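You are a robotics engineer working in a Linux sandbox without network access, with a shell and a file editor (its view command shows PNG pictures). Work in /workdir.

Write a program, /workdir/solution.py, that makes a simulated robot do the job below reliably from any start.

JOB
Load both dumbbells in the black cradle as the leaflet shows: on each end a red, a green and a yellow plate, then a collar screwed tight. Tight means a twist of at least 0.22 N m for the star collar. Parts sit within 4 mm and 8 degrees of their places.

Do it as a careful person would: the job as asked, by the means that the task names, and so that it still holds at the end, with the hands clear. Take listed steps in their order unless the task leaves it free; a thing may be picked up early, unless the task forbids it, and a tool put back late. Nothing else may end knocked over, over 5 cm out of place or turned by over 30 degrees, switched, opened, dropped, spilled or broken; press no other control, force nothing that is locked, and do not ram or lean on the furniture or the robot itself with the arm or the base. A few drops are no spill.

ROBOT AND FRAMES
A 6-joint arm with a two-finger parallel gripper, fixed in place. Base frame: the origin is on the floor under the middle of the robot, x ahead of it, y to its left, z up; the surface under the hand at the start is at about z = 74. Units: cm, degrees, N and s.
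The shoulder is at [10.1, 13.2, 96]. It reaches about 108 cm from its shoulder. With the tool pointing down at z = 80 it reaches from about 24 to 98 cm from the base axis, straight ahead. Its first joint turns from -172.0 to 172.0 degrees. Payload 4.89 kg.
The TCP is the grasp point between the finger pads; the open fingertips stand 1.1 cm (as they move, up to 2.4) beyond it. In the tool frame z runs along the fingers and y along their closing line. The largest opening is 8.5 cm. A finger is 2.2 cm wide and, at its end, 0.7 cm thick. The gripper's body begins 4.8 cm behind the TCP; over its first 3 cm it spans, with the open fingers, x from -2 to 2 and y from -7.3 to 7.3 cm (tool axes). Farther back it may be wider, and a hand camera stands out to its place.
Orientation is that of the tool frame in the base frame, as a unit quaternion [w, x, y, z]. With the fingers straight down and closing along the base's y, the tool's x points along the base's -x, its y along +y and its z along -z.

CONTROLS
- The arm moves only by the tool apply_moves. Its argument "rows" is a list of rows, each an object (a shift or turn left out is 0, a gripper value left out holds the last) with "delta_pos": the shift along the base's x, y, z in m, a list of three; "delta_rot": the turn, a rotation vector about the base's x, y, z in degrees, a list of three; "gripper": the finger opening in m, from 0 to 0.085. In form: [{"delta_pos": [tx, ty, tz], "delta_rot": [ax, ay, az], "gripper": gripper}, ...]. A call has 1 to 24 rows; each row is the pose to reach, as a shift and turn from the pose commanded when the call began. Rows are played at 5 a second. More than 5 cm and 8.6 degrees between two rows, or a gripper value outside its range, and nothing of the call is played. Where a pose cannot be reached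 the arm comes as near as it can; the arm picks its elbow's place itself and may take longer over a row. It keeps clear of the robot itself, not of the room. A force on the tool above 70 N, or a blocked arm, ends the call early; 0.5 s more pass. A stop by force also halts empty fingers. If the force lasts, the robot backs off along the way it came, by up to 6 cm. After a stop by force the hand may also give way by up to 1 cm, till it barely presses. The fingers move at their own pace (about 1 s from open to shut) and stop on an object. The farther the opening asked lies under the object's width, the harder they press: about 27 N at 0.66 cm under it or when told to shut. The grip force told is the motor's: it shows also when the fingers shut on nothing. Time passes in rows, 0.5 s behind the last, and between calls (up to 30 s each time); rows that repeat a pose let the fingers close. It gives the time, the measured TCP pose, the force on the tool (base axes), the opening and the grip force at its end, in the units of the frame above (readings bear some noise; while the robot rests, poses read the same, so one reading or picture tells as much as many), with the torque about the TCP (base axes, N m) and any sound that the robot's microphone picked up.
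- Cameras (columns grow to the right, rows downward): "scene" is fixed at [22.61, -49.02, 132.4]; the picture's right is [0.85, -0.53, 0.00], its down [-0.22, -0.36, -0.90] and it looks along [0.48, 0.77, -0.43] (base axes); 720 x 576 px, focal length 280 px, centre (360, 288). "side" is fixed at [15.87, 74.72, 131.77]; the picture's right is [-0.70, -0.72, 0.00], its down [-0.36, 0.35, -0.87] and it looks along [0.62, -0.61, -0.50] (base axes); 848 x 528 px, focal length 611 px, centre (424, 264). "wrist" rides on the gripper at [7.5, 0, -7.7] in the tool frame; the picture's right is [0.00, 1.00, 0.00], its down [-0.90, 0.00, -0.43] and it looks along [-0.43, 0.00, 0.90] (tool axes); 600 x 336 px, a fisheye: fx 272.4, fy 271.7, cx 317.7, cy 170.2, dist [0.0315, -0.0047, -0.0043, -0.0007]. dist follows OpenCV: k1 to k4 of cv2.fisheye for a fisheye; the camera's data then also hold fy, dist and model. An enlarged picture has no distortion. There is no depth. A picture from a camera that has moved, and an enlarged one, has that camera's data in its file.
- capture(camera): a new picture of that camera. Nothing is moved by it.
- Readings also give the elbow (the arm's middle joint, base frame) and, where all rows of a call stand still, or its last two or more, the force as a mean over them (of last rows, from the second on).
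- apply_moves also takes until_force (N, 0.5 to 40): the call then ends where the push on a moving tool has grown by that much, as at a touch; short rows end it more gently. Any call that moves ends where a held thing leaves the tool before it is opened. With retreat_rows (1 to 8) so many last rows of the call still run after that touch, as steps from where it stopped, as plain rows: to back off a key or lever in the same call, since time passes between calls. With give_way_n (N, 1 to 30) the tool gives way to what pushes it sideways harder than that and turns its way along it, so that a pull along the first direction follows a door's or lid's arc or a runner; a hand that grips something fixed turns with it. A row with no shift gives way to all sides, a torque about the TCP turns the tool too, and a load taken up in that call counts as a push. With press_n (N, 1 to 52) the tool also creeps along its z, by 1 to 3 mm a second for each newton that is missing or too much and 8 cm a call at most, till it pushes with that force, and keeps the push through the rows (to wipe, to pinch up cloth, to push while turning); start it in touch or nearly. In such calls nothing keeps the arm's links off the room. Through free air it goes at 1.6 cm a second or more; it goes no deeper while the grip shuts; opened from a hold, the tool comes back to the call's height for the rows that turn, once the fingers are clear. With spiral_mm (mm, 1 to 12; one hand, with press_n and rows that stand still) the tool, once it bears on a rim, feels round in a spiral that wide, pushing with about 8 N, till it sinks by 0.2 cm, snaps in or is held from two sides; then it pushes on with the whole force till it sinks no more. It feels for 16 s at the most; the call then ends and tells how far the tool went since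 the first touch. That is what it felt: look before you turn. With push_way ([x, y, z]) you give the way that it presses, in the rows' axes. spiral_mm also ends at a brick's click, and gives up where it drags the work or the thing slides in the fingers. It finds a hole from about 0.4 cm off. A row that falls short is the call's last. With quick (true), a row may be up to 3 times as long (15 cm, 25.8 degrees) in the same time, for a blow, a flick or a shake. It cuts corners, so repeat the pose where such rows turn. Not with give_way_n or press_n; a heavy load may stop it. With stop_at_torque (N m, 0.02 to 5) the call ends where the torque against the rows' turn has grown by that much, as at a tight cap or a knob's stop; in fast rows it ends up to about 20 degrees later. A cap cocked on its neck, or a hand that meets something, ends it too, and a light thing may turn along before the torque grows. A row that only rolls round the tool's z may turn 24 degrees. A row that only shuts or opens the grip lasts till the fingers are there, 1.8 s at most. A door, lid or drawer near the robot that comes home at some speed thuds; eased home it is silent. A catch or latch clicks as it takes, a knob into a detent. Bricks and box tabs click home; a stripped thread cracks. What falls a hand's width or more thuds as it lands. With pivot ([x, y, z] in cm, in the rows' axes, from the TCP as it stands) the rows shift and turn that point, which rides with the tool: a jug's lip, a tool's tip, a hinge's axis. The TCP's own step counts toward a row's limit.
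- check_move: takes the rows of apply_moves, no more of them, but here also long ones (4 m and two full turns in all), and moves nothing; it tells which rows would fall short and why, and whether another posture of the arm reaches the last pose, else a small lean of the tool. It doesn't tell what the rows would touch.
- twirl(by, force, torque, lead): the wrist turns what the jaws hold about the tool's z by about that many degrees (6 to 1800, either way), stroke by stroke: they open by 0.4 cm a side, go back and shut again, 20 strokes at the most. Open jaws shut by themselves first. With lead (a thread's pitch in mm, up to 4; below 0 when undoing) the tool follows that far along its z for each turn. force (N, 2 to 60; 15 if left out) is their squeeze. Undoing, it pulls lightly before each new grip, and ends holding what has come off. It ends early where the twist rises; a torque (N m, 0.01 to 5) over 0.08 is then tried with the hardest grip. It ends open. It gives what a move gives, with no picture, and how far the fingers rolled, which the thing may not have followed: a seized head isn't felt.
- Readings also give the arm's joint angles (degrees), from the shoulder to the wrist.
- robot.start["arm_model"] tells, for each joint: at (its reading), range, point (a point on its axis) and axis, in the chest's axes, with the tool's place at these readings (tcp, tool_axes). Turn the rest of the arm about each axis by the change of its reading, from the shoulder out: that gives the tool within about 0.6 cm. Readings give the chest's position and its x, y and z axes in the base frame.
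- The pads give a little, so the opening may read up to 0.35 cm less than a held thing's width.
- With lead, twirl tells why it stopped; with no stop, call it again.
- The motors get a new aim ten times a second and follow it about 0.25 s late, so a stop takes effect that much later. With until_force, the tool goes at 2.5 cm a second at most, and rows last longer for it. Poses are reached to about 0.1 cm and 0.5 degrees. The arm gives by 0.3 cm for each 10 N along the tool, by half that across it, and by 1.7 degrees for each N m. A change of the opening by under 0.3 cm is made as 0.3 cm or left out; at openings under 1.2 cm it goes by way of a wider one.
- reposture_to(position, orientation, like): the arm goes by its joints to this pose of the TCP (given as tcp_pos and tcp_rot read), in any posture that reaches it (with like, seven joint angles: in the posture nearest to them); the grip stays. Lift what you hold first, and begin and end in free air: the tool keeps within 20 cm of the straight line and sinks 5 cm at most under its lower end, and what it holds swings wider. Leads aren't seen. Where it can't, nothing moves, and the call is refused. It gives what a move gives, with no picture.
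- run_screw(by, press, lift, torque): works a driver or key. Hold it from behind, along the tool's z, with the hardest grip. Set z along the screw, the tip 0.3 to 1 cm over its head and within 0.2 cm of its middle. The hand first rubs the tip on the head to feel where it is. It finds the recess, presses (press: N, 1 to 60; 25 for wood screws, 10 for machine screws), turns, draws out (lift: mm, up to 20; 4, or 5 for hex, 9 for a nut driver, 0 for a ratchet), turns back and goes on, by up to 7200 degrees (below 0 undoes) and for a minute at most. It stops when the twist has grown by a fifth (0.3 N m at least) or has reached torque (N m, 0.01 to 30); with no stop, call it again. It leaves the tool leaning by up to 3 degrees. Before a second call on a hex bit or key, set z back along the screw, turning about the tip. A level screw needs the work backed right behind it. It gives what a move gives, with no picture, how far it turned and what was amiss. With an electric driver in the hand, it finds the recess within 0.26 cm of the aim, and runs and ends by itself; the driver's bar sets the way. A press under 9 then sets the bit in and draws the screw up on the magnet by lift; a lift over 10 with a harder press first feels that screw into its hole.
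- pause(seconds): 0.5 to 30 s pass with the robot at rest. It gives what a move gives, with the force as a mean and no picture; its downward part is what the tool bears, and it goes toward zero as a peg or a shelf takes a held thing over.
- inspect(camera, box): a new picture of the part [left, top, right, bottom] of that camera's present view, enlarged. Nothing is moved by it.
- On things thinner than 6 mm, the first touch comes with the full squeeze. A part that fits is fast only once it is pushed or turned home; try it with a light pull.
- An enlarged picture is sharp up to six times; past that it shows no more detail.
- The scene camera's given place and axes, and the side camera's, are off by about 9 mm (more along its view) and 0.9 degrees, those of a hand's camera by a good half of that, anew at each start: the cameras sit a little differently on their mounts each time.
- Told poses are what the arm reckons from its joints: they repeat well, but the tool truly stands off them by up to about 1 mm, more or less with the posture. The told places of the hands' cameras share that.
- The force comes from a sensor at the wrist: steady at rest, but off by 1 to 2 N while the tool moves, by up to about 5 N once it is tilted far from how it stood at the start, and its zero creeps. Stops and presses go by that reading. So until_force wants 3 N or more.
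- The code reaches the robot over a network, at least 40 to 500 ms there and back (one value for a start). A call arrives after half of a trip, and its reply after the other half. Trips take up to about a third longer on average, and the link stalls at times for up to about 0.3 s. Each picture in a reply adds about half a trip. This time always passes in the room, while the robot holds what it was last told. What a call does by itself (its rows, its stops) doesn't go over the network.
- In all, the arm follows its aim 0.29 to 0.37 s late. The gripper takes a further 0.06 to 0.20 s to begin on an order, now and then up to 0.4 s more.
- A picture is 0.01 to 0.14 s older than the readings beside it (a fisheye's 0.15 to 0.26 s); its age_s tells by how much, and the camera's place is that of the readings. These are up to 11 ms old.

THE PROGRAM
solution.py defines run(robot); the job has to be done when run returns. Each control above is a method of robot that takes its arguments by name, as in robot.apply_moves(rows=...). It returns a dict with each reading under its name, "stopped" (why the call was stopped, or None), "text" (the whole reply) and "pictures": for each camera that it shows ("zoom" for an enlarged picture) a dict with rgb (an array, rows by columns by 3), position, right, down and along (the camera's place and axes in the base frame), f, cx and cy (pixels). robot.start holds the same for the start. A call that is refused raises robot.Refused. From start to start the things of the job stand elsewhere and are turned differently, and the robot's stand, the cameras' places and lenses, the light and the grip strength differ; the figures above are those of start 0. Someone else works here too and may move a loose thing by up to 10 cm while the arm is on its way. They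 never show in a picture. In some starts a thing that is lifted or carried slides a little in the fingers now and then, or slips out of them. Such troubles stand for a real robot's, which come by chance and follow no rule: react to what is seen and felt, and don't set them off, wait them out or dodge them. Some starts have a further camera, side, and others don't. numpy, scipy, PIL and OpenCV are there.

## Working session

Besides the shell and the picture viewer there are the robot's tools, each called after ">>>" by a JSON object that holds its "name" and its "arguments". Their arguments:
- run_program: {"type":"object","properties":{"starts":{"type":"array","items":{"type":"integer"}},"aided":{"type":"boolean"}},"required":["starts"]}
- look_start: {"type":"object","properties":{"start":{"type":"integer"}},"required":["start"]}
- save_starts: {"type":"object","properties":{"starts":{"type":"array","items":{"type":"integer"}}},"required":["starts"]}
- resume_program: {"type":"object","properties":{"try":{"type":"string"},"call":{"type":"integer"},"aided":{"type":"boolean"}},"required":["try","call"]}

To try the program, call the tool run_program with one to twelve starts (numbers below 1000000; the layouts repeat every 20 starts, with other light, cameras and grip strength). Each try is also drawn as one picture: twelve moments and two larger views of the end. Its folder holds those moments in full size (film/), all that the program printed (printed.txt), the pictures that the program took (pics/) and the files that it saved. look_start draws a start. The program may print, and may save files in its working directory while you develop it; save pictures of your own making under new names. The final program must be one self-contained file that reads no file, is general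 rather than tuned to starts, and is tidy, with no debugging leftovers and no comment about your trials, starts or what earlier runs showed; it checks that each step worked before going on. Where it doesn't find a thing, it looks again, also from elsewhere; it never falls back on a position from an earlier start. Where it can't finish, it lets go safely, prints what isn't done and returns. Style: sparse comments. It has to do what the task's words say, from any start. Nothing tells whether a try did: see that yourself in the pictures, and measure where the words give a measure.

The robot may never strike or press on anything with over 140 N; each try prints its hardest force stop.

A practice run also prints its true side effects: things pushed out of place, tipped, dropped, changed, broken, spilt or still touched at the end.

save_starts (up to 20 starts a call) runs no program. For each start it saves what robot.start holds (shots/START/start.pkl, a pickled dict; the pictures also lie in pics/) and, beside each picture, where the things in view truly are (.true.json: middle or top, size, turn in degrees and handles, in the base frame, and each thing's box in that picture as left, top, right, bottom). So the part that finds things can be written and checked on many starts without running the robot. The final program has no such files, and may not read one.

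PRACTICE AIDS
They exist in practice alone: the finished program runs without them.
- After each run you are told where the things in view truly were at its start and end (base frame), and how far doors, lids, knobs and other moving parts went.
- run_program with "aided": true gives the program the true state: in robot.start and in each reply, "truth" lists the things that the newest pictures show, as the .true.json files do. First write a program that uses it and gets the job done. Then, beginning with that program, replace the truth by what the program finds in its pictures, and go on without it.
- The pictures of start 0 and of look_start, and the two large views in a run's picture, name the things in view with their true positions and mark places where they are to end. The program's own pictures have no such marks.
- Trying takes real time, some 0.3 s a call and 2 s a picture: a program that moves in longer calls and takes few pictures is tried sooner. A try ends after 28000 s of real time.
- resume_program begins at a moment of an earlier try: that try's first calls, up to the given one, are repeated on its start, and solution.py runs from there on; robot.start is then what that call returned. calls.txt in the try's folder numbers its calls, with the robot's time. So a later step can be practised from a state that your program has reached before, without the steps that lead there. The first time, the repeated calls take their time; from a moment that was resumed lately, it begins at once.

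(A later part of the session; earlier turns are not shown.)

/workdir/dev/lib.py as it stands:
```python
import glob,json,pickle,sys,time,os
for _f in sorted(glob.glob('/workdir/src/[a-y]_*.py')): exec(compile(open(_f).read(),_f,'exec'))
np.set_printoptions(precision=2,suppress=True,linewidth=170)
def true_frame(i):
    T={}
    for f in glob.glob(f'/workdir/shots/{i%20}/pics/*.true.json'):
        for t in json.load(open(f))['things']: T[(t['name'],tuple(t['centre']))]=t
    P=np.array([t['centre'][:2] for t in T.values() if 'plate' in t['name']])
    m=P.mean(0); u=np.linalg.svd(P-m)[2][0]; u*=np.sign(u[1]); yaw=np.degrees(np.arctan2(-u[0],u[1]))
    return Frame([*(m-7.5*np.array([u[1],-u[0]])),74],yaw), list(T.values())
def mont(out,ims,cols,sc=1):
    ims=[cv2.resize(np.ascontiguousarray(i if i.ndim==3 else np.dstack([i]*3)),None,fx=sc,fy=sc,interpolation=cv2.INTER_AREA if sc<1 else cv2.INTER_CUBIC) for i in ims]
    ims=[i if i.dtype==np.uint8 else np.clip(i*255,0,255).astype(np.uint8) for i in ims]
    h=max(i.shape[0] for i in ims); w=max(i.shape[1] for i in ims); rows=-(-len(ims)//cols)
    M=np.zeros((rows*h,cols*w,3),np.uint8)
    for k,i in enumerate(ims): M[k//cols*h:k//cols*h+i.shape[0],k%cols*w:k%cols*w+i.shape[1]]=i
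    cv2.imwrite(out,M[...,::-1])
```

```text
truly, at the start (base frame, cm): dumbbell bar middle [66.8, 34.0, 76.1], turned -163.0 degrees; large red plate middle [81.5, 44.1, 80.3], turned 0.0 degrees; medium green plate middle [81.5, 48.5, 79.6], turned 0.0 degrees; small yellow plate middle [81.5, 39.7, 78.6], turned 0.0 degrees; large red plate middle [81.5, 26.5, 80.3], turned 0.0 degrees; medium green plate middle [81.5, 35.3, 79.6], turned 0.0 degrees; small yellow plate middle [81.5, 30.9, 78.6], turned 0.0 degrees; dumbbell bar middle [70.6, -15.8, 76.1], turned 95.0 degrees; large red plate middle [81.5, -21.3, 80.3], turned 0.0 degrees; medium green plate middle [81.5, -16.9, 79.6], turned 0.0 degrees; small yellow plate middle [81.5, -12.5, 78.6], turned 0.0 degrees; large red plate middle [81.5, -25.7, 80.3], turned 0.0 degrees; medium green plate middle [81.5, -30.1, 79.6], turned 0.0 degrees; small yellow plate middle [81.5, -34.5, 78.6], turned 0.0 degrees; star collar middle [58.6, -15.4, 74.9], turned -147.0 degrees; star collar middle [55.6, 34.5, 74.9], turned -7.0 degrees
truly, at the end (base frame, cm): dumbbell bar middle [66.8, 34.0, 76.1], turned -163.0 degrees; large red plate middle [81.5, 44.1, 80.3], turned 0.0 degrees; medium green plate middle [81.5, 48.5, 79.6], turned 0.0 degrees; small yellow plate middle [81.5, 39.7, 78.6], turned 0.0 degrees; large red plate middle [81.5, 26.5, 80.3], turned 0.0 degrees; medium green plate middle [81.5, 35.3, 79.6], turned 0.0 degrees; small yellow plate middle [81.5, 30.9, 78.6], turned 0.0 degrees; dumbbell bar middle [70.6, -15.8, 76.1], turned 95.0 degrees; large red plate middle [81.5, -21.3, 80.3], turned 0.0 degrees; medium green plate middle [81.5, -16.9, 79.6], turned 0.0 degrees; small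 yellow plate middle [81.5, -12.5, 78.6], turned 0.0 degrees; large red plate middle [81.5, -25.7, 80.3], turned 0.0 degrees; medium green plate middle [81.5, -30.1, 79.6], turned 0.0 degrees; small yellow plate middle [81.5, -34.5, 78.6], turned 0.0 degrees; star collar middle [58.6, -15.4, 74.9], turned -147.0 degrees; star collar middle [55.6, 34.5, 74.9], turned -7.0 degrees
0.056411102414131165 [73.  7. 74.] 0.0
top [-4.1  0.  35.8] [-6. 17. 77. 94. 90. -6.]
    [-6. 17.  0. 77. 95. 90. -6.] [-0.01  0.01 -0.01] [-0.8  0.7  0.2]
side [-10.8 -29.   31. ] [-34.  14.  88. 102.  90. -34.]
    [-34.  14.   0.  88. 102.  90. -34.] [-0.02  0.03 -0.06] [-0.4  0.4 -0. ]
cal [ -0.  -10.5  25.8] [ -23.   27.   78.   95.   67. -115.]
    [ -23.   27.    0.   78.   95.   66. -115.] [-0.01  0.03  0.05] [-0.5  0.1  0.3]
cal [ 0.5  1.2 28.2] [ -3.  27.  74. 100.  94. -73.]
    [ -3.  26.   0.  74. 100.  94. -73.] [-0.02  0.    0.04] [-0.6 -0.3 -0.2]
cal [-13.7   0.   26.2] [ -9.  -2. 127. 155.  85.  -8.]
    [ -9.  -2.   0. 127. 155.  85.  -8.] [-0.05 -0.05  0.04] [-0.3 -0.9 -0.4]
cal [ 0.5 -1.2 28.2] [-8. 26. 75. 99. 86. 62.]
    [-8. 26.  0. 76. 99. 86. 62.] [ 0.02 -0.01  0.  ] [-0.6  0.  -0.1]
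cal [-0.  10.5 25.8] [ 12.  33.  70.  98. 115. 103.]
    [ 12.  33.   0.  70.  98. 115. 103.] [ 0.01 -0.01  0.02] [-0.9 -0.4 -0.1]
side [-10.8  29.   31. ] [21. 23. 76. 99. 90. 21.]
    [21. 23.  0. 76. 99. 90. 21.] [-0.02 -0.03 -0.03] [-0.7  0.4  0.1]
back [ 7.7  0.  29.1] [-5. 35. 60. 96. 90. -5.]
    [-5. 35.  0. 60. 96. 90. -5.] [-0.07 -0.01 -0.03] [-0.6  0.5  0.2]
front [-13.7   0.   29.2] [ -7.   8.  97. 100.  91.  -7.]
    [ -7.   8.   0.  97. 101.  90.  -7.] [-0.03 -0.03 -0.03] [-0.5  0.1 -0.1]
rack [ 3.6 30.  26. ] [ 19.  38.  63. 111.  93.  19.]
    [ 19.  38.   0.  63. 111.  93.  19.] [-0.01  0.02  0.01] [-0.4 -0.3 -0.1]
rack [  3.6 -30.   26. ] [-30.  30.  76. 115.  85. -30.]
    [-30.  30.   0.  76. 115.  85. -30.] [-0.05  0.03 -0.01] [-0.2  0.2 -0.3]
wall 50.91915678977966

start 14: the program ran to its end; ended at 58 s after 32 calls; force stops 0; side effects: none; picture: runs/011_start14/film.png
truly, at the start (base frame, cm): dumbbell bar middle [58.8, 21.9, 76.1], turned 160.0 degrees; large red plate middle [76.5, 34.1, 80.3], turned 0.0 degrees; medium green plate middle [76.5, 38.5, 79.6], turned 0.0 degrees; small yellow plate middle [76.5, 29.7, 78.6], turned 0.0 degrees; large red plate middle [76.5, 16.5, 80.3], turned 0.0 degrees; medium green plate middle [76.5, 25.3, 79.6], turned 0.0 degrees; small yellow plate middle [76.5, 20.9, 78.6], turned 0.0 degrees; dumbbell bar middle [52.6, -34.2, 76.1], turned 107.0 degrees; large red plate middle [76.5, -31.3, 80.3], turned 0.0 degrees; medium green plate middle [76.5, -26.9, 79.6], turned 0.0 degrees; small yellow plate middle [76.5, -22.5, 78.6], turned 0.0 degrees; large red plate middle [76.5, -35.7, 80.3], turned 0.0 degrees; medium green plate middle [76.5, -40.1, 79.6], turned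 0.0 degrees; small yellow plate middle [76.5, -44.5, 78.6], turned 0.0 degrees; star collar middle [63.9, -29.9, 74.9], turned -49.0 degrees; star collar middle [88.5, -2.2, 74.9], turned -169.0 degrees
truly, at the end (base frame, cm): dumbbell bar middle [58.8, 21.9, 76.1], turned 160.0 degrees; large red plate middle [76.5, 34.1, 80.3], turned 0.0 degrees; medium green plate middle [76.5, 38.5, 79.6], turned 0.0 degrees; small yellow plate middle [76.5, 29.7, 78.6], turned 0.0 degrees; large red plate middle [76.5, 16.5, 80.3], turned 0.0 degrees; medium green plate middle [76.5, 25.3, 79.6], turned 0.0 degrees; small yellow plate middle [76.5, 20.9, 78.6], turned 0.0 degrees; dumbbell bar middle [52.6, -34.2, 76.1], turned 107.0 degrees; large red plate middle [76.5, -31.3, 80.3], turned 0.0 degrees; medium green plate middle [76.5, -26.9, 79.6], turned 0.0 degrees; small yellow plate middle [76.5, -22.5, 78.6], turned 0.0 degrees; large red plate middle [76.5, -35.7, 80.3], turned 0.0 degrees; medium green plate middle [76.5, -40.1, 79.6], turned 0.0 degrees; small yellow plate middle [76.5, -44.5, 78.6], turned 0.0 degrees; star collar middle [63.9, -29.9, 74.9], turned -49.0 degrees; star collar middle [88.5, -2.2, 74.9], turned -169.0 degrees
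0.0595129020512104 [69. -3. 74.] -5.0
top [-4.1  0.  35.8] [-16.  11.  84.  96.  90. -11.]
    [-16.  11.   0.  84.  96.  90. -11.] [-0.02  0.   -0.  ] [-0.  -0.6  0.1]
side [-10.8 -29.   31. ] [-45.  12.  91. 103.  90. -40.]
    [-45.  12.   0.  91. 103.  90. -40.] [ 0.01  0.   -0.05] [ 0.2 -0.4 -0.5]
cal [ -0.  -10.5  25.8] [ -33.   23.   83.   94.   68. -121.]
    [ -33.   24.    0.   83.   94.   68. -120.] [ 0.01 -0.01  0.02] [-0.7 -1.9  1.1]
cal [ 0.5  1.2 28.2] [-12.  20.  83. 103.  94. -77.]
    [-12.  20.   0.  84. 103.  94. -77.] [-0.04 -0.04  0.02] [-0.2 -0.6 -0.6]
cal [-13.7   0.   26.2] [-22.  -9. 133. 153.  81. -15.]
    [-22.  -9.   0. 133. 153.  81. -15.] [-0.    0.02 -0.02] [ 0.3 -0.2  0.7]
cal [ 0.5 -1.2 28.2] [-18.  20.  83. 101.  86.  57.]
    [-18.  20.   0.  83. 101.  86.  58.] [0.01 0.05 0.  ] [-0.5 -0.8 -0.1]
cal [-0.  10.5 25.8] [  4.  26.  82. 103. 115. 100.]
    [  4.  26.   0.  82. 104. 115. 100.] [-0.01 -0.01  0.04] [ 0.8  0.  -1. ]
side [-10.8  29.   31. ] [ 13.  15.  87. 102.  90.  18.]
    [ 13.  15.   0.  87. 102.  90.  19.] [ 0.02  0.   -0.  ] [ 0.3 -0.8 -0.4]
back [ 7.7  0.  29.1] [-14.  29.  70.  99.  90.  -9.]
    [-14.  29.   0.  70.  99.  90.  -9.] [-0.01 -0.04 -0.  ] [ 0.1 -0.3  0. ]
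front [-13.7   0.   29.2] [-17.   2. 103. 101.  91. -12.]
    [-17.   2.   0. 103. 101.  91. -12.] [0.01 0.02 0.01] [ 0.2 -0.6 -0.1]
rack [ 3.6 30.  26. ] [ 12.  30.  76. 116.  93.  16.]
    [ 12.  30.   0.  76. 116.  93.  16.] [0.02 0.05 0.01] [ 0.1 -0.1  0.3]
rack [  3.6 -30.   26. ] [-40.  27.  80. 116.  84. -35.]
    [-40.  27.   0.  80. 116.  84. -35.] [-0. -0. -0.] [-0.   0.2 -0. ]
wall 62.51050543785095

start 15: the program ran to its end; ended at 50 s after 32 calls; force stops 0; side effects: none; picture: runs/011_start15/film.png
truly, at the start (base frame, cm): dumbbell bar middle [62.7, 31.5, 76.1], turned 178.0 degrees; large red plate middle [86.5, 39.1, 80.3], turned 0.0 degrees; medium green plate middle [86.5, 43.5, 79.6], turned 0.0 degrees; small yellow plate middle [86.5, 34.7, 78.6], turned 0.0 degrees; large red plate middle [86.5, 21.5, 80.3], turned 0.0 degrees; medium green plate middle [86.5, 30.3, 79.6], turned 0.0 degrees; small yellow plate middle [86.5, 25.9, 78.6], turned 0.0 degrees; dumbbell bar middle [71.1, -28.9, 76.1], turned 79.0 degrees; large red plate middle [86.5, -26.3, 80.3], turned 0.0 degrees; medium green plate middle [86.5, -21.9, 79.6], turned 0.0 degrees; small yellow plate middle [86.5, -17.5, 78.6], turned 0.0 degrees; large red plate middle [86.5, -30.7, 80.3], turned 0.0 degrees; medium green plate middle [86.5, -35.1, 79.6], turned 0.0 degrees; small yellow plate middle [86.5, -39.5, 78.6], turned 0.0 degrees; star collar middle [75.4, -10.2, 74.9], turned -175.0 degrees; star collar middle [73.8, 17.8, 74.9], turned 6.0 degrees
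truly, at the end (base frame, cm): dumbbell bar middle [62.7, 31.5, 76.1], turned 178.0 degrees; large red plate middle [86.5, 39.1, 80.3], turned 0.0 degrees; medium green plate middle [86.5, 43.5, 79.6], turned 0.0 degrees; small yellow plate middle [86.5, 34.7, 78.6], turned 0.0 degrees; large red plate middle [86.5, 21.5, 80.3], turned 0.0 degrees; medium green plate middle [86.5, 30.3, 79.6], turned 0.0 degrees; small yellow plate middle [86.5, 25.9, 78.6], turned 0.0 degrees; dumbbell bar middle [71.1, -28.9, 76.1], turned 79.0 degrees; large red plate middle [86.5, -26.3, 80.3], turned 0.0 degrees; medium green plate middle [86.5, -21.9, 79.6], turned 0.0 degrees; small yellow plate middle [86.5, -17.5, 78.6], turned 0.0 degrees; large red plate middle [86.5, -30.7, 80.3], turned 0.0 degrees; medium green plate middle [86.5, -35.1, 79.6], turned 0.0 degrees; small yellow plate middle [86.5, -39.5, 78.6], turned 0.0 degrees; star collar middle [75.4, -10.2, 74.9], turned -175.0 degrees; star collar middle [73.8, 17.8, 74.9], turned 6.0 degrees
0.046614691615104675 [78.  1. 74.] 0.0
top [-4.1  0.  35.8] [-11.  24.  67.  92.  90. -11.]
    [-11.  24.   0.  68.  92.  90. -11.] [ 0.02 -0.06 -0.03] [ 0.3 -0.5  0. ]
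side [-10.8 -29.   31. ] [-36.  24.  75.  99.  90. -36.]
    [-36.  24.   0.  75.  99.  90. -36.] [ 0.03 -0.02 -0.04] [-0.  -0.2 -0.2]
cal [ -0.  -10.5  25.8] [ -26.   36.   64.   88.   67. -118.]
    [ -26.   36.    0.   63.   88.   67. -118.] [ 0.05 -0.02 -0.01] [ 0.9 -0.2 -0.2]
cal [ 0.5  1.2 28.2] [ -7.  33.  65.  97.  94. -77.]
    [ -7.  33.   0.  65.  97.  94. -77.] [-0.02 -0.01  0.  ] [-0.4 -0.1 -0.2]
cal [-13.7   0.   26.2] [-16.   4. 120. 154.  82. -14.]
    [-16.   4.   0. 120. 154.  82. -14.] [ 0.01 -0.04  0.07] [-0.  -0.4  0.1]
cal [ 0.5 -1.2 28.2] [-12.  33.  64.  95.  86.  58.]
    [-12.  33.   0.  64.  95.  86.  58.] [-0.   -0.01  0.  ] [ 0.2  0.5 -0.1]
cal [-0.  10.5 25.8] [  7.  37.  64.  98. 115.  97.]
    [  7.  37.   0.  64.  98. 115.  97.] [0.05 0.01 0.03] [-0.6 -0.3  0. ]
side [-10.8  29.   31. ] [15. 25. 73. 98. 90. 15.]
    [15. 25.  0. 73. 98. 90. 15.] [ 0.01 -0.04 -0.  ] [-0.1  0.2 -0. ]
back [ 7.7  0.  29.1] [-9. 43. 46. 90. 90. -9.]
    [-9. 44.  0. 46. 90. 90. -9.] [-0.   -0.05  0.01] [-0.3  0.4  0. ]
front [-13.7   0.   29.2] [-12.  14.  89.  99.  91. -12.]
    [-12.  14.   0.  89.  99.  91. -12.] [-0.   -0.03 -0.02] [-0.2 -0.2 -0.6]
rack [ 3.6 30.  26. ] [ 14.  41.  58. 109.  92.  13.]
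    [ 14.  41.   0.  58. 109.  92.  13.] [ 0.   -0.01  0.02] [0.2 0.2 0.4]
rack [  3.6 -30.   26. ] [-32.  40.  60. 108.  84. -32.]
    [-32.  40.   0.  60. 108.  84. -32.] [-0.03 -0.01 -0.02] [-0.1  0.  -0.1]
wall 47.44986701011658
```

```bash
cd /workdir; ls runs; cat runs/011*/printed.txt; grep wall runs/0{1,2}*/printed.txt
```

```text
002_start10
003_start0
004_start0
005_start0
006_start0
007_start0
008_start0
009_start0
010_start0
011_start1
011_start10
011_start11
011_start12
011_start14
011_start15
011_start2
011_start3
011_start5
011_start6
011_start8
011_start9
0.04479504004120827 [72. -8. 74.] 0.0
top [-4.1  0.  35.8] [-20.  16.  78.  95.  90. -20.]
    [-20.  16.   0.  78.  95.  90. -20.] [-0.02  0.01 -0.03] [0.4 0.3 0.6]
side [-10.8 -29.   31. ] [-46.  22.  77.  99.  90. -46.]
    [-46.  22.   0.  76.  99.  90. -46.] [ 0.02 -0.03  0.03] [0.2 0.1 0.1]
cal [ -0.  -10.5  25.8] [ -34.   32.   69.   86.   69. -127.]
    [ -34.   32.    0.   69.   86.   69. -127.] [-0.01  0.03 -0.05] [-1.6 -0.4  0.1]
cal [ 0.5  1.2 28.2] [-16.  24.  78. 102.  94. -86.]
    [-16.  24.   0.  78. 102.  95. -86.] [ 0.03 -0.02  0.03] [ 0.3 -0.   0.3]
cal [-13.7   0.   26.2] [-30.  -4. 128. 151.  75. -27.]
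    [-30.  -4.   0. 128. 151.  75. -27.] [ 0.01 -0.01 -0.02] [0.1 0.3 1.5]
cal [ 0.5 -1.2 28.2] [-21.  25.  76.  98.  87.  49.]
    [-21.  26.   0.  76.  98.  87.  49.] [-0.   -0.06 -0.04] [-0.4 -0.  -0. ]
cal [-0.  10.5 25.8] [ -0.  26.  82. 109. 115.  90.]
    [ -0.  26.   0.  83. 109. 115.  90.] [-0.01 -0.03  0.03] [1.5 0.9 1. ]
side [-10.8  29.   31. ] [  8.  12.  90. 103.  90.   8.]
    [  8.  12.   0.  90. 103.  90.   8.] [-0.04 -0.06 -0.04] [ 0.1 -0.1  0.4]
back [ 7.7  0.  29.1] [-17.  34.  62.  96.  90. -17.]
    [-17.  34.   0.  62.  96.  90. -17.] [-0.01  0.01 -0.  ] [0.2 0.3 0.6]
front [-13.7   0.   29.2] [-23.   7.  98. 101.  92. -23.]
    [-23.   7.   0.  98. 101.  92. -23.] [-0.04 -0.01 -0.01] [-0.1  0.4  0.2]
rack [ 3.6 30.  26. ] [  7.  28.  79. 117.  91.   7.]
    [  8.  28.   0.  79. 117.  92.   7.] [-0.04  0.01 -0.  ] [0.4 0.3 0.7]
rack [  3.6 -30.   26. ] [-40.  37.  63. 109.  83. -40.]
    [-40.  38.   0.  63. 109.  83. -40.] [ 0.   -0.03 -0.04] [0.  0.2 0.7]
wall 49.64808225631714
0.023552900180220604 [ 50. -54.  74.] -45.0
top [-4.1  0.  35.8] [-63.  20.  72.  93.  90. -18.]
    [-63.  20.   0.  72.  93.  90. -18.] [-0.01  0.01  0.03] [ 0.2 -0.2  0.7]
side [-10.8 -29.   31. ] [-88.  26.  72.  98.  90. -43.]
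    [-88.  26.   0.  72.  98.  90. -43.] [-0.02  0.01 -0.03] [0.  0.1 0.4]
cal [ -0.  -10.5  25.8] [ -77.   36.   63.   85.   69. -125.]
    [ -77.   36.    0.   63.   85.   68. -125.] [-0.06  0.01 -0.04] [0.6 0.3 2.5]
cal [ 0.5  1.2 28.2] [-59.  29.  71.  99.  94. -84.]
    [-59.  29.   0.  71. 100.  94. -84.] [0.02 0.02 0.  ] [-0.1 -0.2  0.1]
cal [-13.7   0.   26.2] [-72.   1. 124. 152.  77. -24.]
    [-72.   1.   0. 124. 152.  77. -24.] [-0.05  0.01 -0.  ] [0.6 0.3 2.1]
cal [ 0.5 -1.2 28.2] [-64.  30.  69.  96.  87.  51.]
    [-64.  30.   0.  69.  96.  86.  51.] [ 0.01 -0.01  0.04] [-0.4  0.1  0.5]
cal [-0.  10.5 25.8] [-45.  31.  75. 106. 115.  90.]
    [-45.  31.   0.  76. 106. 115.  90.] [ 0.02 -0.01 -0.  ] [-0.4  0.4 -0.3]
side [-10.8  29.   31. ] [-37.  17.  84. 102.  90.   8.]
    [-37.  17.   0.  84. 102.  90.   8.] [-0.05 -0.    0.01] [-0.2 -0.3  0.4]
back [ 7.7  0.  29.1] [-60.  39.  53.  93.  90. -15.]
    [-60.  39.   0.  54.  93.  90. -15.] [-0.   -0.02 -0.  ] [0.1 0.2 0.6]
front [-13.7   0.   29.2] [-65.  11.  93. 100.  92. -20.]
    [-65.  11.   0.  93. 100.  91. -20.] [-0.03  0.04  0.  ] [-0.2 -0.   0.2]
rack [ 3.6 30.  26. ] [-37.  33.  71. 115.  91.   8.]
    [-37.  33.   0.  71. 115.  92.   8.] [-0.02  0.04  0.01] [0.4 0.2 1. ]
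rack [  3.6 -30.   26. ] [-83.  41.  57. 106.  84. -38.]
    [-83.  41.   0.  57. 107.  84. -38.] [ 0.    0.01 -0.02] [ 0.3 -0.2  1.1]
wall 59.167165994644165
0.038143888115882874 [78. -2. 74.] 0.0
top [-4.1  0.  35.8] [-13.  24.  68.  92.  90. -13.]
    [-13.  24.   0.  67.  92.  90. -13.] [ 0.02  0.03 -0.05] [ 0.2  0.  -0.5]
side [-10.8 -29.   31. ] [-38.  25.  72.  98.  90. -38.]
    [-38.  26.   0.  72.  98.  90. -38.] [-0.03  0.01 -0.02] [ 0.6 -0.2 -0.4]
cal [ -0.  -10.5  25.8] [ -28.   37.   61.   86.   68. -120.]
    [ -28.   37.    0.   62.   86.   68. -120.] [-0.05 -0.06 -0.  ] [-0.4 -0.1  0.4]
cal [ 0.5  1.2 28.2] [-10.  33.  65.  97.  94. -80.]
    [-10.  33.   0.  65.  97.  94. -80.] [-0.01 -0.02  0.05] [-0.1 -0.1 -1. ]
cal [-13.7   0.   26.2] [-19.   4. 120. 154.  80. -17.]
    [-20.   4.   0. 120. 153.  80. -17.] [-0.05  0.    0.03] [-0.6 -0.5  0.4]
cal [ 0.5 -1.2 28.2] [-14.  33.  64.  95.  86.  55.]
    [-14.  33.   0.  64.  94.  86.  55.] [ 0.04 -0.01  0.04] [0.2 0.2 0.2]
cal [-0.  10.5 25.8] [  4.  36.  67. 100. 115.  95.]
    [  4.  36.   0.  67. 101. 115.  95.] [-0.05 -0.    0.05] [ 0.5 -0.2 -1.1]
side [-10.8  29.   31. ] [12. 23. 76. 99. 90. 12.]
    [12. 23.  0. 76. 99. 90. 12.] [-0.01 -0.01  0.04] [-0.1 -0.3 -0.3]
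back [ 7.7  0.  29.1] [-11.  43.  46.  90.  90. -11.]
    [-11.  44.   0.  46.  90.  90. -11.] [-0.   -0.03 -0.03] [ 0.3  0.  -0.5]
front [-13.7   0.   29.2] [-15.  14.  89.  99.  91. -15.]
    [-15.  14.   0.  89.  99.  91. -15.] [-0.04  0.03  0.  ] [-0.1 -0.  -0.4]
rack [ 3.6 30.  26. ] [ 11.  39.  61. 110.  92.  11.]
    [ 11.  39.   0.  61. 110.  92.  11.] [ 0.01 -0.04 -0.  ] [ 0.5  0.  -0.2]
rack [  3.6 -30.   26. ] [-34.  42.  57. 107.  84. -34.]
    [-34.  42.   0.  56. 107.  84. -34.] [ 0.   -0.02 -0.01] [-0.   0.1  0. ]
wall 49.81320762634277
0.056411102414131165 [73.  7. 74.] 0.0
top [-4.1  0.  35.8] [-6. 17. 77. 94. 90. -6.]
    [-6. 17.  0. 77. 95. 90. -6.] [-0.01  0.01 -0.01] [-0.8  0.7  0.2]
side [-10.8 -29.   31. ] [-34.  14.  88. 102.  90. -34.]
    [-34.  14.   0.  88. 102.  90. -34.] [-0.02  0.03 -0.06] [-0.4  0.4 -0. ]
cal [ -0.  -10.5  25.8] [ -23.   27.   78.   95.   67. -115.]
    [ -23.   27.    0.   78.   95.   66. -115.] [-0.01  0.03  0.05] [-0.5  0.1  0.3]
cal [ 0.5  1.2 28.2] [ -3.  27.  74. 100.  94. -73.]
    [ -3.  26.   0.  74. 100.  94. -73.] [-0.02  0.    0.04] [-0.6 -0.3 -0.2]
cal [-13.7   0.   26.2] [ -9.  -2. 127. 155.  85.  -8.]
    [ -9.  -2.   0. 127. 155.  85.  -8.] [-0.05 -0.05  0.04] [-0.3 -0.9 -0.4]
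cal [ 0.5 -1.2 28.2] [-8. 26. 75. 99. 86. 62.]
    [-8. 26.  0. 76. 99. 86. 62.] [ 0.02 -0.01  0.  ] [-0.6  0.  -0.1]
cal [-0.  10.5 25.8] [ 12.  33.  70.  98. 115. 103.]
    [ 12.  33.   0.  70.  98. 115. 103.] [ 0.01 -0.01  0.02] [-0.9 -0.4 -0.1]
side [-10.8  29.   31. ] [21. 23. 76. 99. 90. 21.]
    [21. 23.  0. 76. 99. 90. 21.] [-0.02 -0.03 -0.03] [-0.7  0.4  0.1]
back [ 7.7  0.  29.1] [-5. 35. 60. 96. 90. -5.]
    [-5. 35.  0. 60. 96. 90. -5.] [-0.07 -0.01 -0.03] [-0.6  0.5  0.2]
front [-13.7   0.   29.2] [ -7.   8.  97. 100.  91.  -7.]
    [ -7.   8.   0.  97. 101.  90.  -7.] [-0.03 -0.03 -0.03] [-0.5  0.1 -0.1]
rack [ 3.6 30.  26. ] [ 19.  38.  63. 111.  93.  19.]
    [ 19.  38.   0.  63. 111.  93.  19.] [-0.01  0.02  0.01] [-0.4 -0.3 -0.1]
rack [  3.6 -30.   26. ] [-30.  30.  76. 115.  85. -30.]
    [-30.  30.   0.  76. 115.  85. -30.] [-0.05  0.03 -0.01] [-0.2  0.2 -0.3]
wall 50.91915678977966
0.0595129020512104 [69. -3. 74.] -5.0
top [-4.1  0.  35.8] [-16.  11.  84.  96.  90. -11.]
    [-16.  11.   0.  84.  96.  90. -11.] [-0.02  0.   -0.  ] [-0.  -0.6  0.1]
side [-10.8 -29.   31. ] [-45.  12.  91. 103.  90. -40.]
    [-45.  12.   0.  91. 103.  90. -40.] [ 0.01  0.   -0.05] [ 0.2 -0.4 -0.5]
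cal [ -0.  -10.5  25.8] [ -33.   23.   83.   94.   68. -121.]
    [ -33.   24.    0.   83.   94.   68. -120.] [ 0.01 -0.01  0.02] [-0.7 -1.9  1.1]
cal [ 0.5  1.2 28.2] [-12.  20.  83. 103.  94. -77.]
    [-12.  20.   0.  84. 103.  94. -77.] [-0.04 -0.04  0.02] [-0.2 -0.6 -0.6]
cal [-13.7   0.   26.2] [-22.  -9. 133. 153.  81. -15.]
    [-22.  -9.   0. 133. 153.  81. -15.] [-0.    0.02 -0.02] [ 0.3 -0.2  0.7]
cal [ 0.5 -1.2 28.2] [-18.  20.  83. 101.  86.  57.]
    [-18.  20.   0.  83. 101.  86.  58.] [0.01 0.05 0.  ] [-0.5 -0.8 -0.1]
cal [-0.  10.5 25.8] [  4.  26.  82. 103. 115. 100.]
    [  4.  26.   0.  82. 104. 115. 100.] [-0.01 -0.01  0.04] [ 0.8  0.  -1. ]
side [-10.8  29.   31. ] [ 13.  15.  87. 102.  90.  18.]
    [ 13.  15.   0.  87. 102.  90.  19.] [ 0.02  0.   -0.  ] [ 0.3 -0.8 -0.4]
back [ 7.7  0.  29.1] [-14.  29.  70.  99.  90.  -9.]
    [-14.  29.   0.  70.  99.  90.  -9.] [-0.01 -0.04 -0.  ] [ 0.1 -0.3  0. ]
front [-13.7   0.   29.2] [-17.   2. 103. 101.  91. -12.]
    [-17.   2.   0. 103. 101.  91. -12.] [0.01 0.02 0.01] [ 0.2 -0.6 -0.1]
rack [ 3.6 30.  26. ] [ 12.  30.  76. 116.  93.  16.]
    [ 12.  30.   0.  76. 116.  93.  16.] [0.02 0.05 0.01] [ 0.1 -0.1  0.3]
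rack [  3.6 -30.   26. ] [-40.  27.  80. 116.  84. -35.]
    [-40.  27.   0.  80. 116.  84. -35.] [-0. -0. -0.] [-0.   0.2 -0. ]
wall 62.51050543785095
0.046614691615104675 [78.  1. 74.] 0.0
top [-4.1  0.  35.8] [-11.  24.  67.  92.  90. -11.]
    [-11.  24.   0.  68.  92.  90. -11.] [ 0.02 -0.06 -0.03] [ 0.3 -0.5  0. ]
side [-10.8 -29.   31. ] [-36.  24.  75.  99.  90. -36.]
    [-36.  24.   0.  75.  99.  90. -36.] [ 0.03 -0.02 -0.04] [-0.  -0.2 -0.2]
cal [ -0.  -10.5  25.8] [ -26.   36.   64.   88.   67. -118.]
    [ -26.   36.    0.   63.   88.   67. -118.] [ 0.05 -0.02 -0.01] [ 0.9 -0.2 -0.2]
cal [ 0.5  1.2 28.2] [ -7.  33.  65.  97.  94. -77.]
    [ -7.  33.   0.  65.  97.  94. -77.] [-0.02 -0.01  0.  ] [-0.4 -0.1 -0.2]
cal [-13.7   0.   26.2] [-16.   4. 120. 154.  82. -14.]
    [-16.   4.   0. 120. 154.  82. -14.] [ 0.01 -0.04  0.07] [-0.  -0.4  0.1]
cal [ 0.5 -1.2 28.2] [-12.  33.  64.  95.  86.  58.]
    [-12.  33.   0.  64.  95.  86.  58.] [-0.   -0.01  0.  ] [ 0.2  0.5 -0.1]
cal [-0.  10.5 25.8] [  7.  37.  64.  98. 115.  97.]
    [  7.  37.   0.  64.  98. 115.  97.] [0.05 0.01 0.03] [-0.6 -0.3  0. ]
side [-10.8  29.   31. ] [15. 25. 73. 98. 90. 15.]
    [15. 25.  0. 73. 98. 90. 15.] [ 0.01 -0.04 -0.  ] [-0.1  0.2 -0. ]
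back [ 7.7  0.  29.1] [-9. 43. 46. 90. 90. -9.]
    [-9. 44.  0. 46. 90. 90. -9.] [-0.   -0.05  0.01] [-0.3  0.4  0. ]
front [-13.7   0.   29.2] [-12.  14.  89.  99.  91. -12.]
    [-12.  14.   0.  89.  99.  91. -12.] [-0.   -0.03 -0.02] [-0.2 -0.2 -0.6]
rack [ 3.6 30.  26. ] [ 14.  41.  58. 109.  92.  13.]
    [ 14.  41.   0.  58. 109.  92.  13.] [ 0.   -0.01  0.02] [0.2 0.2 0.4]
rack [  3.6 -30.   26. ] [-32.  40.  60. 108.  84. -32.]
    [-32.  40.   0.  60. 108.  84. -32.] [-0.03 -0.01 -0.02] [-0.1  0.  -0.1]
wall 47.44986701011658
0.056332942098379135 [68. -8. 74.] 2.5
top [-4.1  0.  35.8] [-21.  10.  85.  96.  90. -24.]
    [-21.  10.   0.  85.  96.  90. -24.] [ 0.01  0.01 -0.03] [0.  0.1 0.3]
side [-10.8 -29.   31. ] [-48.  20.  80. 100.  90. -50.]
    [-48.  20.   0.  80. 100.  90. -50.] [ 0.01  0.02 -0.02] [-0.1  0.   0.2]
cal [ -0.  -10.5  25.8] [ -36.   28.   75.   87.   70. -131.]
    [ -36.   28.    0.   75.   87.   70. -131.] [-0.03  0.08  0.01] [ 0.1 -0.7  1.3]
cal [ 0.5  1.2 28.2] [-17.  19.  86. 104.  95. -89.]
    [-17.  19.   0.  86. 105.  95. -89.] [-0.04 -0.01  0.02] [-0.2 -0.1 -0. ]
cal [-13.7   0.   26.2] [-35. -10. 132. 147.  72. -34.]
    [-35. -10.   0. 133. 148.  72. -34.] [-0.04  0.07 -0.03] [ 0.7 -0.1  1.5]
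cal [ 0.5 -1.2 28.2] [-22.  20.  83. 100.  87.  46.]
    [-22.  20.   0.  83. 100.  87.  46.] [ 0.01 -0.    0.02] [-0.2 -0.1  0.2]
cal [-0.  10.5 25.8] [ -0.  20.  92. 113. 115.  87.]
    [ -1.  20.   0.  92. 114. 115.  86.] [0.08 0.04 0.03] [ 0.3  0.4 -0.8]
side [-10.8  29.   31. ] [  8.   5.  98. 104.  90.   5.]
    [  8.   6.   0.  98. 104.  90.   6.] [0.04 0.02 0.02] [-0.2 -0.2  0.1]
back [ 7.7  0.  29.1] [-17.  28.  71. 100.  90. -20.]
    [-17.  28.   0.  71. 100.  90. -20.] [-0.    0.    0.02] [ 0.1 -0.4  0.4]
front [-13.7   0.   29.2] [-25.   2. 104. 102.  92. -27.]
    [-25.   2.   0. 104. 102.  92. -27.] [ 0.02 -0.   -0.03] [-0.2 -0.2  0. ]
rack [ 3.6 30.  26. ] [  8.  22.  88. 121.  91.   5.]
    [  8.  22.   0.  88. 121.  91.   6.] [0.01 0.02 0.02] [0.4 0.1 0.9]
rack [  3.6 -30.   26. ] [-42.  34.  69. 110.  83. -44.]
    [-42.  34.   0.  69. 110.  83. -44.] [-0.03 -0.03  0.01] [ 0.5 -0.2  0.7]
wall 59.24763345718384
0.057131748646497726 [68. -4. 74.] 0.0
top [-4.1  0.  35.8] [-17.  10.  86.  96.  90. -17.]
    [-17.  10.   0.  86.  96.  90. -17.] [ 0.03 -0.05 -0.  ] [-0.2 -0.2  0.2]
side [-10.8 -29.   31. ] [-46.  15.  87. 102.  90. -46.]
    [-46.  15.   0.  87. 102.  90. -46.] [-0.05 -0.01  0.01] [ 0.1 -0.1  0.2]
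cal [ -0.  -10.5  25.8] [ -33.   25.   80.   91.   69. -126.]
    [ -34.   25.    0.   80.   90.   69. -126.] [ 0.   -0.06 -0.01] [-0.5  0.4  0.5]
cal [ 0.5  1.2 28.2] [-13.  19.  86. 104.  94. -83.]
    [-13.  19.   0.  86. 104.  94. -83.] [ 0.01 -0.02  0.07] [ 0.  -0.2  0.2]
cal [-13.7   0.   26.2] [-28. -11. 134. 150.  76. -25.]
    [-28. -11.   0. 134. 150.  76. -25.] [-0.01  0.01  0.04] [ 0.7 -3.1 -1. ]
cal [ 0.5 -1.2 28.2] [-19.  19.  84. 101.  86.  51.]
    [-18.  19.   0.  84. 101.  87.  51.] [-0.01 -0.06 -0.01] [-0.2  0.5  0.3]
cal [-0.  10.5 25.8] [  3.  22.  88. 109. 115.  94.]
    [  3.  22.   0.  88. 109. 116.  93.] [ 0.03 -0.01  0.01] [ 0.5 -1.   0.5]
side [-10.8  29.   31. ] [ 12.   9.  94. 103.  90.  12.]
    [ 12.  10.   0.  94. 104.  90.  12.] [ 0.08 -0.04 -0.03] [ 0.  -0.4  0.4]
back [ 7.7  0.  29.1] [-14.  28.  72. 100.  90. -14.]
    [-14.  28.   0.  72. 100.  90. -14.] [-0.   -0.03 -0.01] [ 0.2 -0.1  0.5]
front [-13.7   0.   29.2] [-20.   1. 104. 101.  92. -20.]
    [-20.   1.   0. 104. 101.  92. -20.] [-0.01  0.   -0.03] [-0.3  0.6  0.6]
rack [ 3.6 30.  26. ] [ 11.  25.  83. 119.  92.  11.]
    [ 11.  25.   0.  83. 119.  92.  11.] [-0.02  0.02  0.02] [-0.  -1.2 -0.3]
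rack [  3.6 -30.   26. ] [-40.  30.  76. 114.  83. -40.]
    [-40.  30.   0.  76. 113.  83. -40.] [-0.06 -0.01  0.01] [ 0.1 -1.1 -0.3]
wall 61.01265001296997
0.05980253964662552 [73.  1. 74.] 0.0
top [-4.1  0.  35.8] [-11.  17.  77.  95.  90. -11.]
    [-11.  17.   0.  77.  94.  90. -11.] [ 0.01  0.01 -0.02] [0.1 0.2 0.4]
side [-10.8 -29.   31. ] [-39.  17.  84. 101.  90. -39.]
    [-39.  17.   0.  84. 102.  90. -39.] [-0.02 -0.01  0.03] [ 0.  -0.2  0.5]
cal [ -0.  -10.5  25.8] [ -28.   29.   74.   91.   68. -120.]
    [ -28.   29.    0.   74.   91.   68. -120.] [ 0.02 -0.04 -0.03] [-1.4  0.7 -0.1]
cal [ 0.5  1.2 28.2] [ -8.  26.  76. 100.  94. -78.]
    [ -8.  26.   0.  76. 101.  94. -78.] [-0.03 -0.05 -0.04] [-0.  -0.2  0.6]
cal [-13.7   0.   26.2] [-18.  -3. 128. 154.  81. -15.]
    [-18.  -3.   0. 128. 154.  81. -16.] [0.02 0.   0.03] [ 0.4  0.7 -0.1]
cal [ 0.5 -1.2 28.2] [-13.  26.  76.  99.  86.  57.]
    [-13.  26.   0.  75.  98.  87.  57.] [ 0.03 -0.01  0.01] [-0.4  0.4  0.6]
cal [-0.  10.5 25.8] [  7.  30.  75. 102. 115.  98.]
    [  7.  30.   0.  75. 102. 115.  98.] [ 0.02 -0.01  0.03] [ 1.  -0.3  1. ]
side [-10.8  29.   31. ] [ 16.  19.  82. 101.  90.  16.]
    [ 16.  18.   0.  82. 101.  90.  16.] [-0.05 -0.04  0.01] [-0.   0.4  0.3]
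back [ 7.7  0.  29.1] [-10.  35.  61.  96.  90. -10.]
    [-10.  35.   0.  61.  96.  90.  -9.] [ 0.01 -0.02 -0.02] [0.1 0.4 0.7]
front [-13.7   0.   29.2] [-13.   8.  97. 101.  91. -13.]
    [-13.   8.   0.  97. 101.  91. -13.] [-0.04 -0.03 -0.01] [-0.3  0.2  0.8]
rack [ 3.6 30.  26. ] [ 15.  34.  69. 114.  93.  14.]
    [ 14.  34.   0.  69. 114.  93.  14.] [-0.04 -0.03  0.02] [0.4 0.7 0.8]
rack [  3.6 -30.   26. ] [-34.  33.  71. 113.  84. -34.]
    [-34.  33.   0.  71. 112.  84. -34.] [-0.03 -0.04  0.04] [0.4 0.3 0.4]
wall 63.09356713294983
0.04915882647037506 [84.  2. 74.] 0.0
top [-4.1  0.  35.8] [-9. 33. 53. 87. 90. -9.]
    [-9. 33.  0. 53. 87. 90. -9.] [-0.05 -0.02 -0.03] [-0.1  0.4 -0. ]
side [-10.8 -29.   31. ] [-33.  31.  64.  95.  90. -33.]
    [-33.  31.   0.  64.  96.  90. -33.] [-0.05 -0.02 -0.01] [-0.1  0.2 -0.2]
cal [ -0.  -10.5  25.8] [ -23.   45.   48.   83.   67. -115.]
    [ -23.   45.    0.   49.   83.   67. -115.] [-0.04  0.07 -0.02] [-0.2  0.6 -0.4]
cal [ 0.5  1.2 28.2] [ -6.  43.  48.  90.  94. -76.]
    [ -6.  43.   0.  48.  90.  94. -76.] [-0.03 -0.02 -0.03] [-0.2 -0.5 -0.1]
cal [-13.7   0.   26.2] [-13.  12. 111. 153.  84. -11.]
    [-13.  12.   0. 111. 153.  83. -11.] [-0.04 -0.03 -0.  ] [-0.6  0.3  0.2]
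cal [ 0.5 -1.2 28.2] [-10.  43.  48.  88.  86.  59.]
    [-10.  43.   0.  48.  88.  86.  60.] [-0.02  0.02 -0.01] [-0.4  0.3 -0.1]
cal [-0.  10.5 25.8] [  7.  47.  47.  91. 115.  98.]
    [  7.  47.   0.  47.  91. 115.  98.] [ 0.03 -0.01 -0.03] [ 0.  -0.5  0.4]
side [-10.8  29.   31. ] [14. 34. 60. 94. 90. 14.]
    [14. 33.  0. 60. 94. 90. 14.] [-0.05 -0.01  0.01] [-0.  -0.2 -0.1]
back [ 7.7  0.  29.1] [-8. 59. 18. 77. 90. -8.]
    [-8. 58.  0. 18. 77. 90. -8.] [-0.01  0.   -0.04] [-0.1  0.   0. ]
front [-13.7   0.   29.2] [-10.  23.  78.  96.  91. -10.]
    [-10.  23.   0.  78.  96.  91. -10.] [ 0.01  0.04 -0.01] [-0.2  0.  -0.2]
rack [ 3.6 30.  26. ] [ 13.  52.  38. 101.  92.  13.]
    [ 13.  52.   0.  38. 100.  92.  13.] [-0.06  0.    0.04] [-0.1  0.2  0. ]
rack [  3.6 -30.   26. ] [-29.  49.  44. 102.  85. -29.]
    [-29.  49.   0.  43. 101.  85. -29.] [-0.03  0.01 -0.01] [-0.3  0.2 -0. ]
wall 55.88666796684265
0.05239247903227806 [78. -8. 74.] 0.0
top [-4.1  0.  35.8] [-18.  25.  66.  92.  90. -18.]
    [-18.  24.   0.  67.  92.  90. -18.] [-0.01 -0.04 -0.01] [0.1 0.2 0.3]
side [-10.8 -29.   31. ] [-42.  30.  66.  96.  90. -42.]
    [-42.  30.   0.  66.  96.  90. -42.] [-0.03 -0.01  0.05] [-0.1 -0.3  0.2]
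cal [ -0.  -10.5  25.8] [ -32.   41.   55.   82.   69. -125.]
    [ -32.   41.    0.   56.   82.   68. -125.] [-0.02 -0.05 -0.  ] [-1.4  1.2 -1. ]
cal [ 0.5  1.2 28.2] [-14.  33.  65.  97.  94. -84.]
    [-14.  33.   0.  65.  97.  94. -84.] [-0.04  0.    0.  ] [-0.1  0.1  0.2]
cal [-13.7   0.   26.2] [-27.   5. 119. 152.  77. -23.]
    [-27.   5.   0. 119. 152.  77. -23.] [-0.05 -0.04  0.04] [-1.1 -0.3  2.8]
cal [ 0.5 -1.2 28.2] [-19.  34.  62.  94.  87.  51.]
    [-19.  34.   0.  63.  94.  86.  51.] [-0.02 -0.01  0.  ] [0.2 0.6 0.1]
cal [-0.  10.5 25.8] [ -0.  34.  70. 104. 116.  90.]
    [ -0.  34.   0.  70. 105. 115.  90.] [-0.01 -0.04  0.04] [ 1.  -0.3  1.9]
side [-10.8  29.   31. ] [  7.  20.  80. 101.  90.   7.]
    [  7.  20.   0.  80. 100.  90.   7.] [-0.03  0.01  0.02] [-0.3  0.1  0.5]
back [ 7.7  0.  29.1] [-15.  44.  45.  89.  90. -15.]
    [-16.  44.   0.  45.  89.  90. -15.] [-0.03 -0.05  0.02] [-0.4  0.6  0.7]
front [-13.7   0.   29.2] [-20.  15.  88.  99.  92. -20.]
    [-20.  15.   0.  88.  99.  91. -20.] [-0.02  0.    0.01] [ 0.   0.5 -0.1]
rack [ 3.6 30.  26. ] [  7.  36.  66. 113.  91.   7.]
    [  7.  36.   0.  66. 112.  91.   7.] [ 0.   -0.02  0.03] [-1.  -0.2  1.1]
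rack [  3.6 -30.   26. ] [-38.  46.  49. 103.  84. -37.]
    [-38.  46.   0.  48. 103.  84. -37.] [-0.04 -0.04  0.04] [-0.4  0.   1.2]
wall 62.130680084228516
0.03314477205276489 [81.  7. 74.] 0.0
top [-4.1  0.  35.8] [-5. 29. 60. 89. 90. -5.]
    [-5. 29.  0. 60. 89. 90. -5.] [-0.03  0.07 -0.05] [-0.4  0.2  0.1]
side [-10.8 -29.   31. ] [-30.  24.  74.  99.  90. -30.]
    [-30.  24.   0.  74.  99.  90. -30.] [-0.02 -0.01 -0.  ] [-0.1 -0.3  0.1]
cal [ -0.  -10.5  25.8] [ -21.   39.   60.   89.   66. -113.]
    [ -21.   38.    0.   60.   89.   66. -113.] [-0.04 -0.02 -0.  ] [-0.6  1.1 -0.1]
cal [ 0.5  1.2 28.2] [ -3.  38.  55.  93.  94. -72.]
    [ -2.  38.   0.  56.  93.  94. -73.] [-0.    0.02 -0.02] [-0.1 -0.2 -0.3]
cal [-13.7   0.   26.2] [ -8.   9. 115. 154.  86.  -7.]
    [ -8.   9.   0. 115. 154.  86.  -6.] [-0.02  0.08  0.02] [-0.1 -0.2  1.2]
cal [ 0.5 -1.2 28.2] [-7. 38. 57. 92. 86. 63.]
    [-7. 38.  0. 57. 92. 86. 63.] [-0.04 -0.   -0.05] [-0.5  0.5  0. ]
cal [-0.  10.5 25.8] [ 11.  45.  51.  90. 115. 102.]
    [ 11.  44.   0.  51.  91. 115. 102.] [-0.04  0.03  0.04] [ 0.3 -0.6  0.4]
side [-10.8  29.   31. ] [19. 33. 61. 94. 90. 19.]
    [19. 33.  0. 61. 94. 90. 19.] [-0.06  0.   -0.01] [-0.1 -0.4  0.1]
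back [ 7.7  0.  29.1] [-4. 50. 34. 85. 90. -4.]
    [-4. 50.  0. 33. 84. 90. -4.] [-0.04  0.   -0.03] [-0.2  0.2  0.1]
front [-13.7   0.   29.2] [-6. 19. 83. 97. 90. -6.]
    [-6. 19.  0. 83. 98. 90. -6.] [-0.01 -0.02 -0.03] [ 0.   0.  -0.4]
rack [ 3.6 30.  26. ] [ 17.  50.  41. 102.  93.  17.]
    [ 17.  50.   0.  41. 102.  93.  17.] [-0.02  0.03 -0.04] [0.2 0.2 0.2]
rack [  3.6 -30.   26. ] [-27.  41.  58. 108.  85. -27.]
    [-27.  41.   0.  58. 108.  85. -27.] [ 0.04  0.01 -0.06] [-0.3 -0.1  0.2]
wall 60.321099281311035
runs/011_start1/printed.txt:wall 49.64808225631714
runs/011_start10/printed.txt:wall 59.167165994644165
runs/011_start11/printed.txt:wall 49.81320762634277
runs/011_start12/printed.txt:wall 50.91915678977966
runs/011_start14/printed.txt:wall 62.51050543785095
runs/011_start15/printed.txt:wall 47.44986701011658
runs/011_start2/printed.txt:wall 59.24763345718384
runs/011_start3/printed.txt:wall 61.01265001296997
runs/011_start5/printed.txt:wall 63.09356713294983
runs/011_start6/printed.txt:wall 55.88666796684265
runs/011_start8/printed.txt:wall 62.130680084228516
runs/011_start9/printed.txt:wall 60.321099281311035grep: runs/02*/printed.txt: No such file or directory
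```

```bash
cd /workdir/dev; cat >> lib.py <<'E'
def load(run):
    out=[]
    for f in sorted(glob.glob(f'/workdir/runs/{run}/shot_*.pkl')):
        d=pickle.load(open(f,'rb'))
        for v in d['pictures'].values(): v['rgb']=cv2.imdecode(v['rgb'],1)
        d['pic']=list(d['pictures'].values())[0]; d['zoom']='zoom' in d['pictures']; out.append(d)
    return out
SURVEY=[1,2,3,5,6,8,9,10,11,12,14,15]
E
python3 - <<'E'
from lib import *
S=load('011_start11'); print(S[0].keys(), S[0]['state'].keys())
mont('/tmp/m.png',[s['pic']['rgb'] for s in S if s['zoom']],4,.8)
mont('/tmp/m2.png',[load(f'011_start{i}')[0]['pic']['rgb'] for i in SURVEY],4,.8)
E
```

```text
dict_keys(['stopped', '1.89 times; it has an f, cx and cy of its own', 'truth', 'pictures', 'state', 'tag', 'kw', 'call', 'pic', 'zoom']) dict_keys(['stopped', 'clock', 'tcp_pos', 'tcp_rot', 'wrist_force', 'mean force', 'ft_torque', 'gripper_width', 'grip_force', 'joint angles', 'elbow', "joints allow a turn about the tool's z of", 'chest position', 'chest axes', 'truth'])
```

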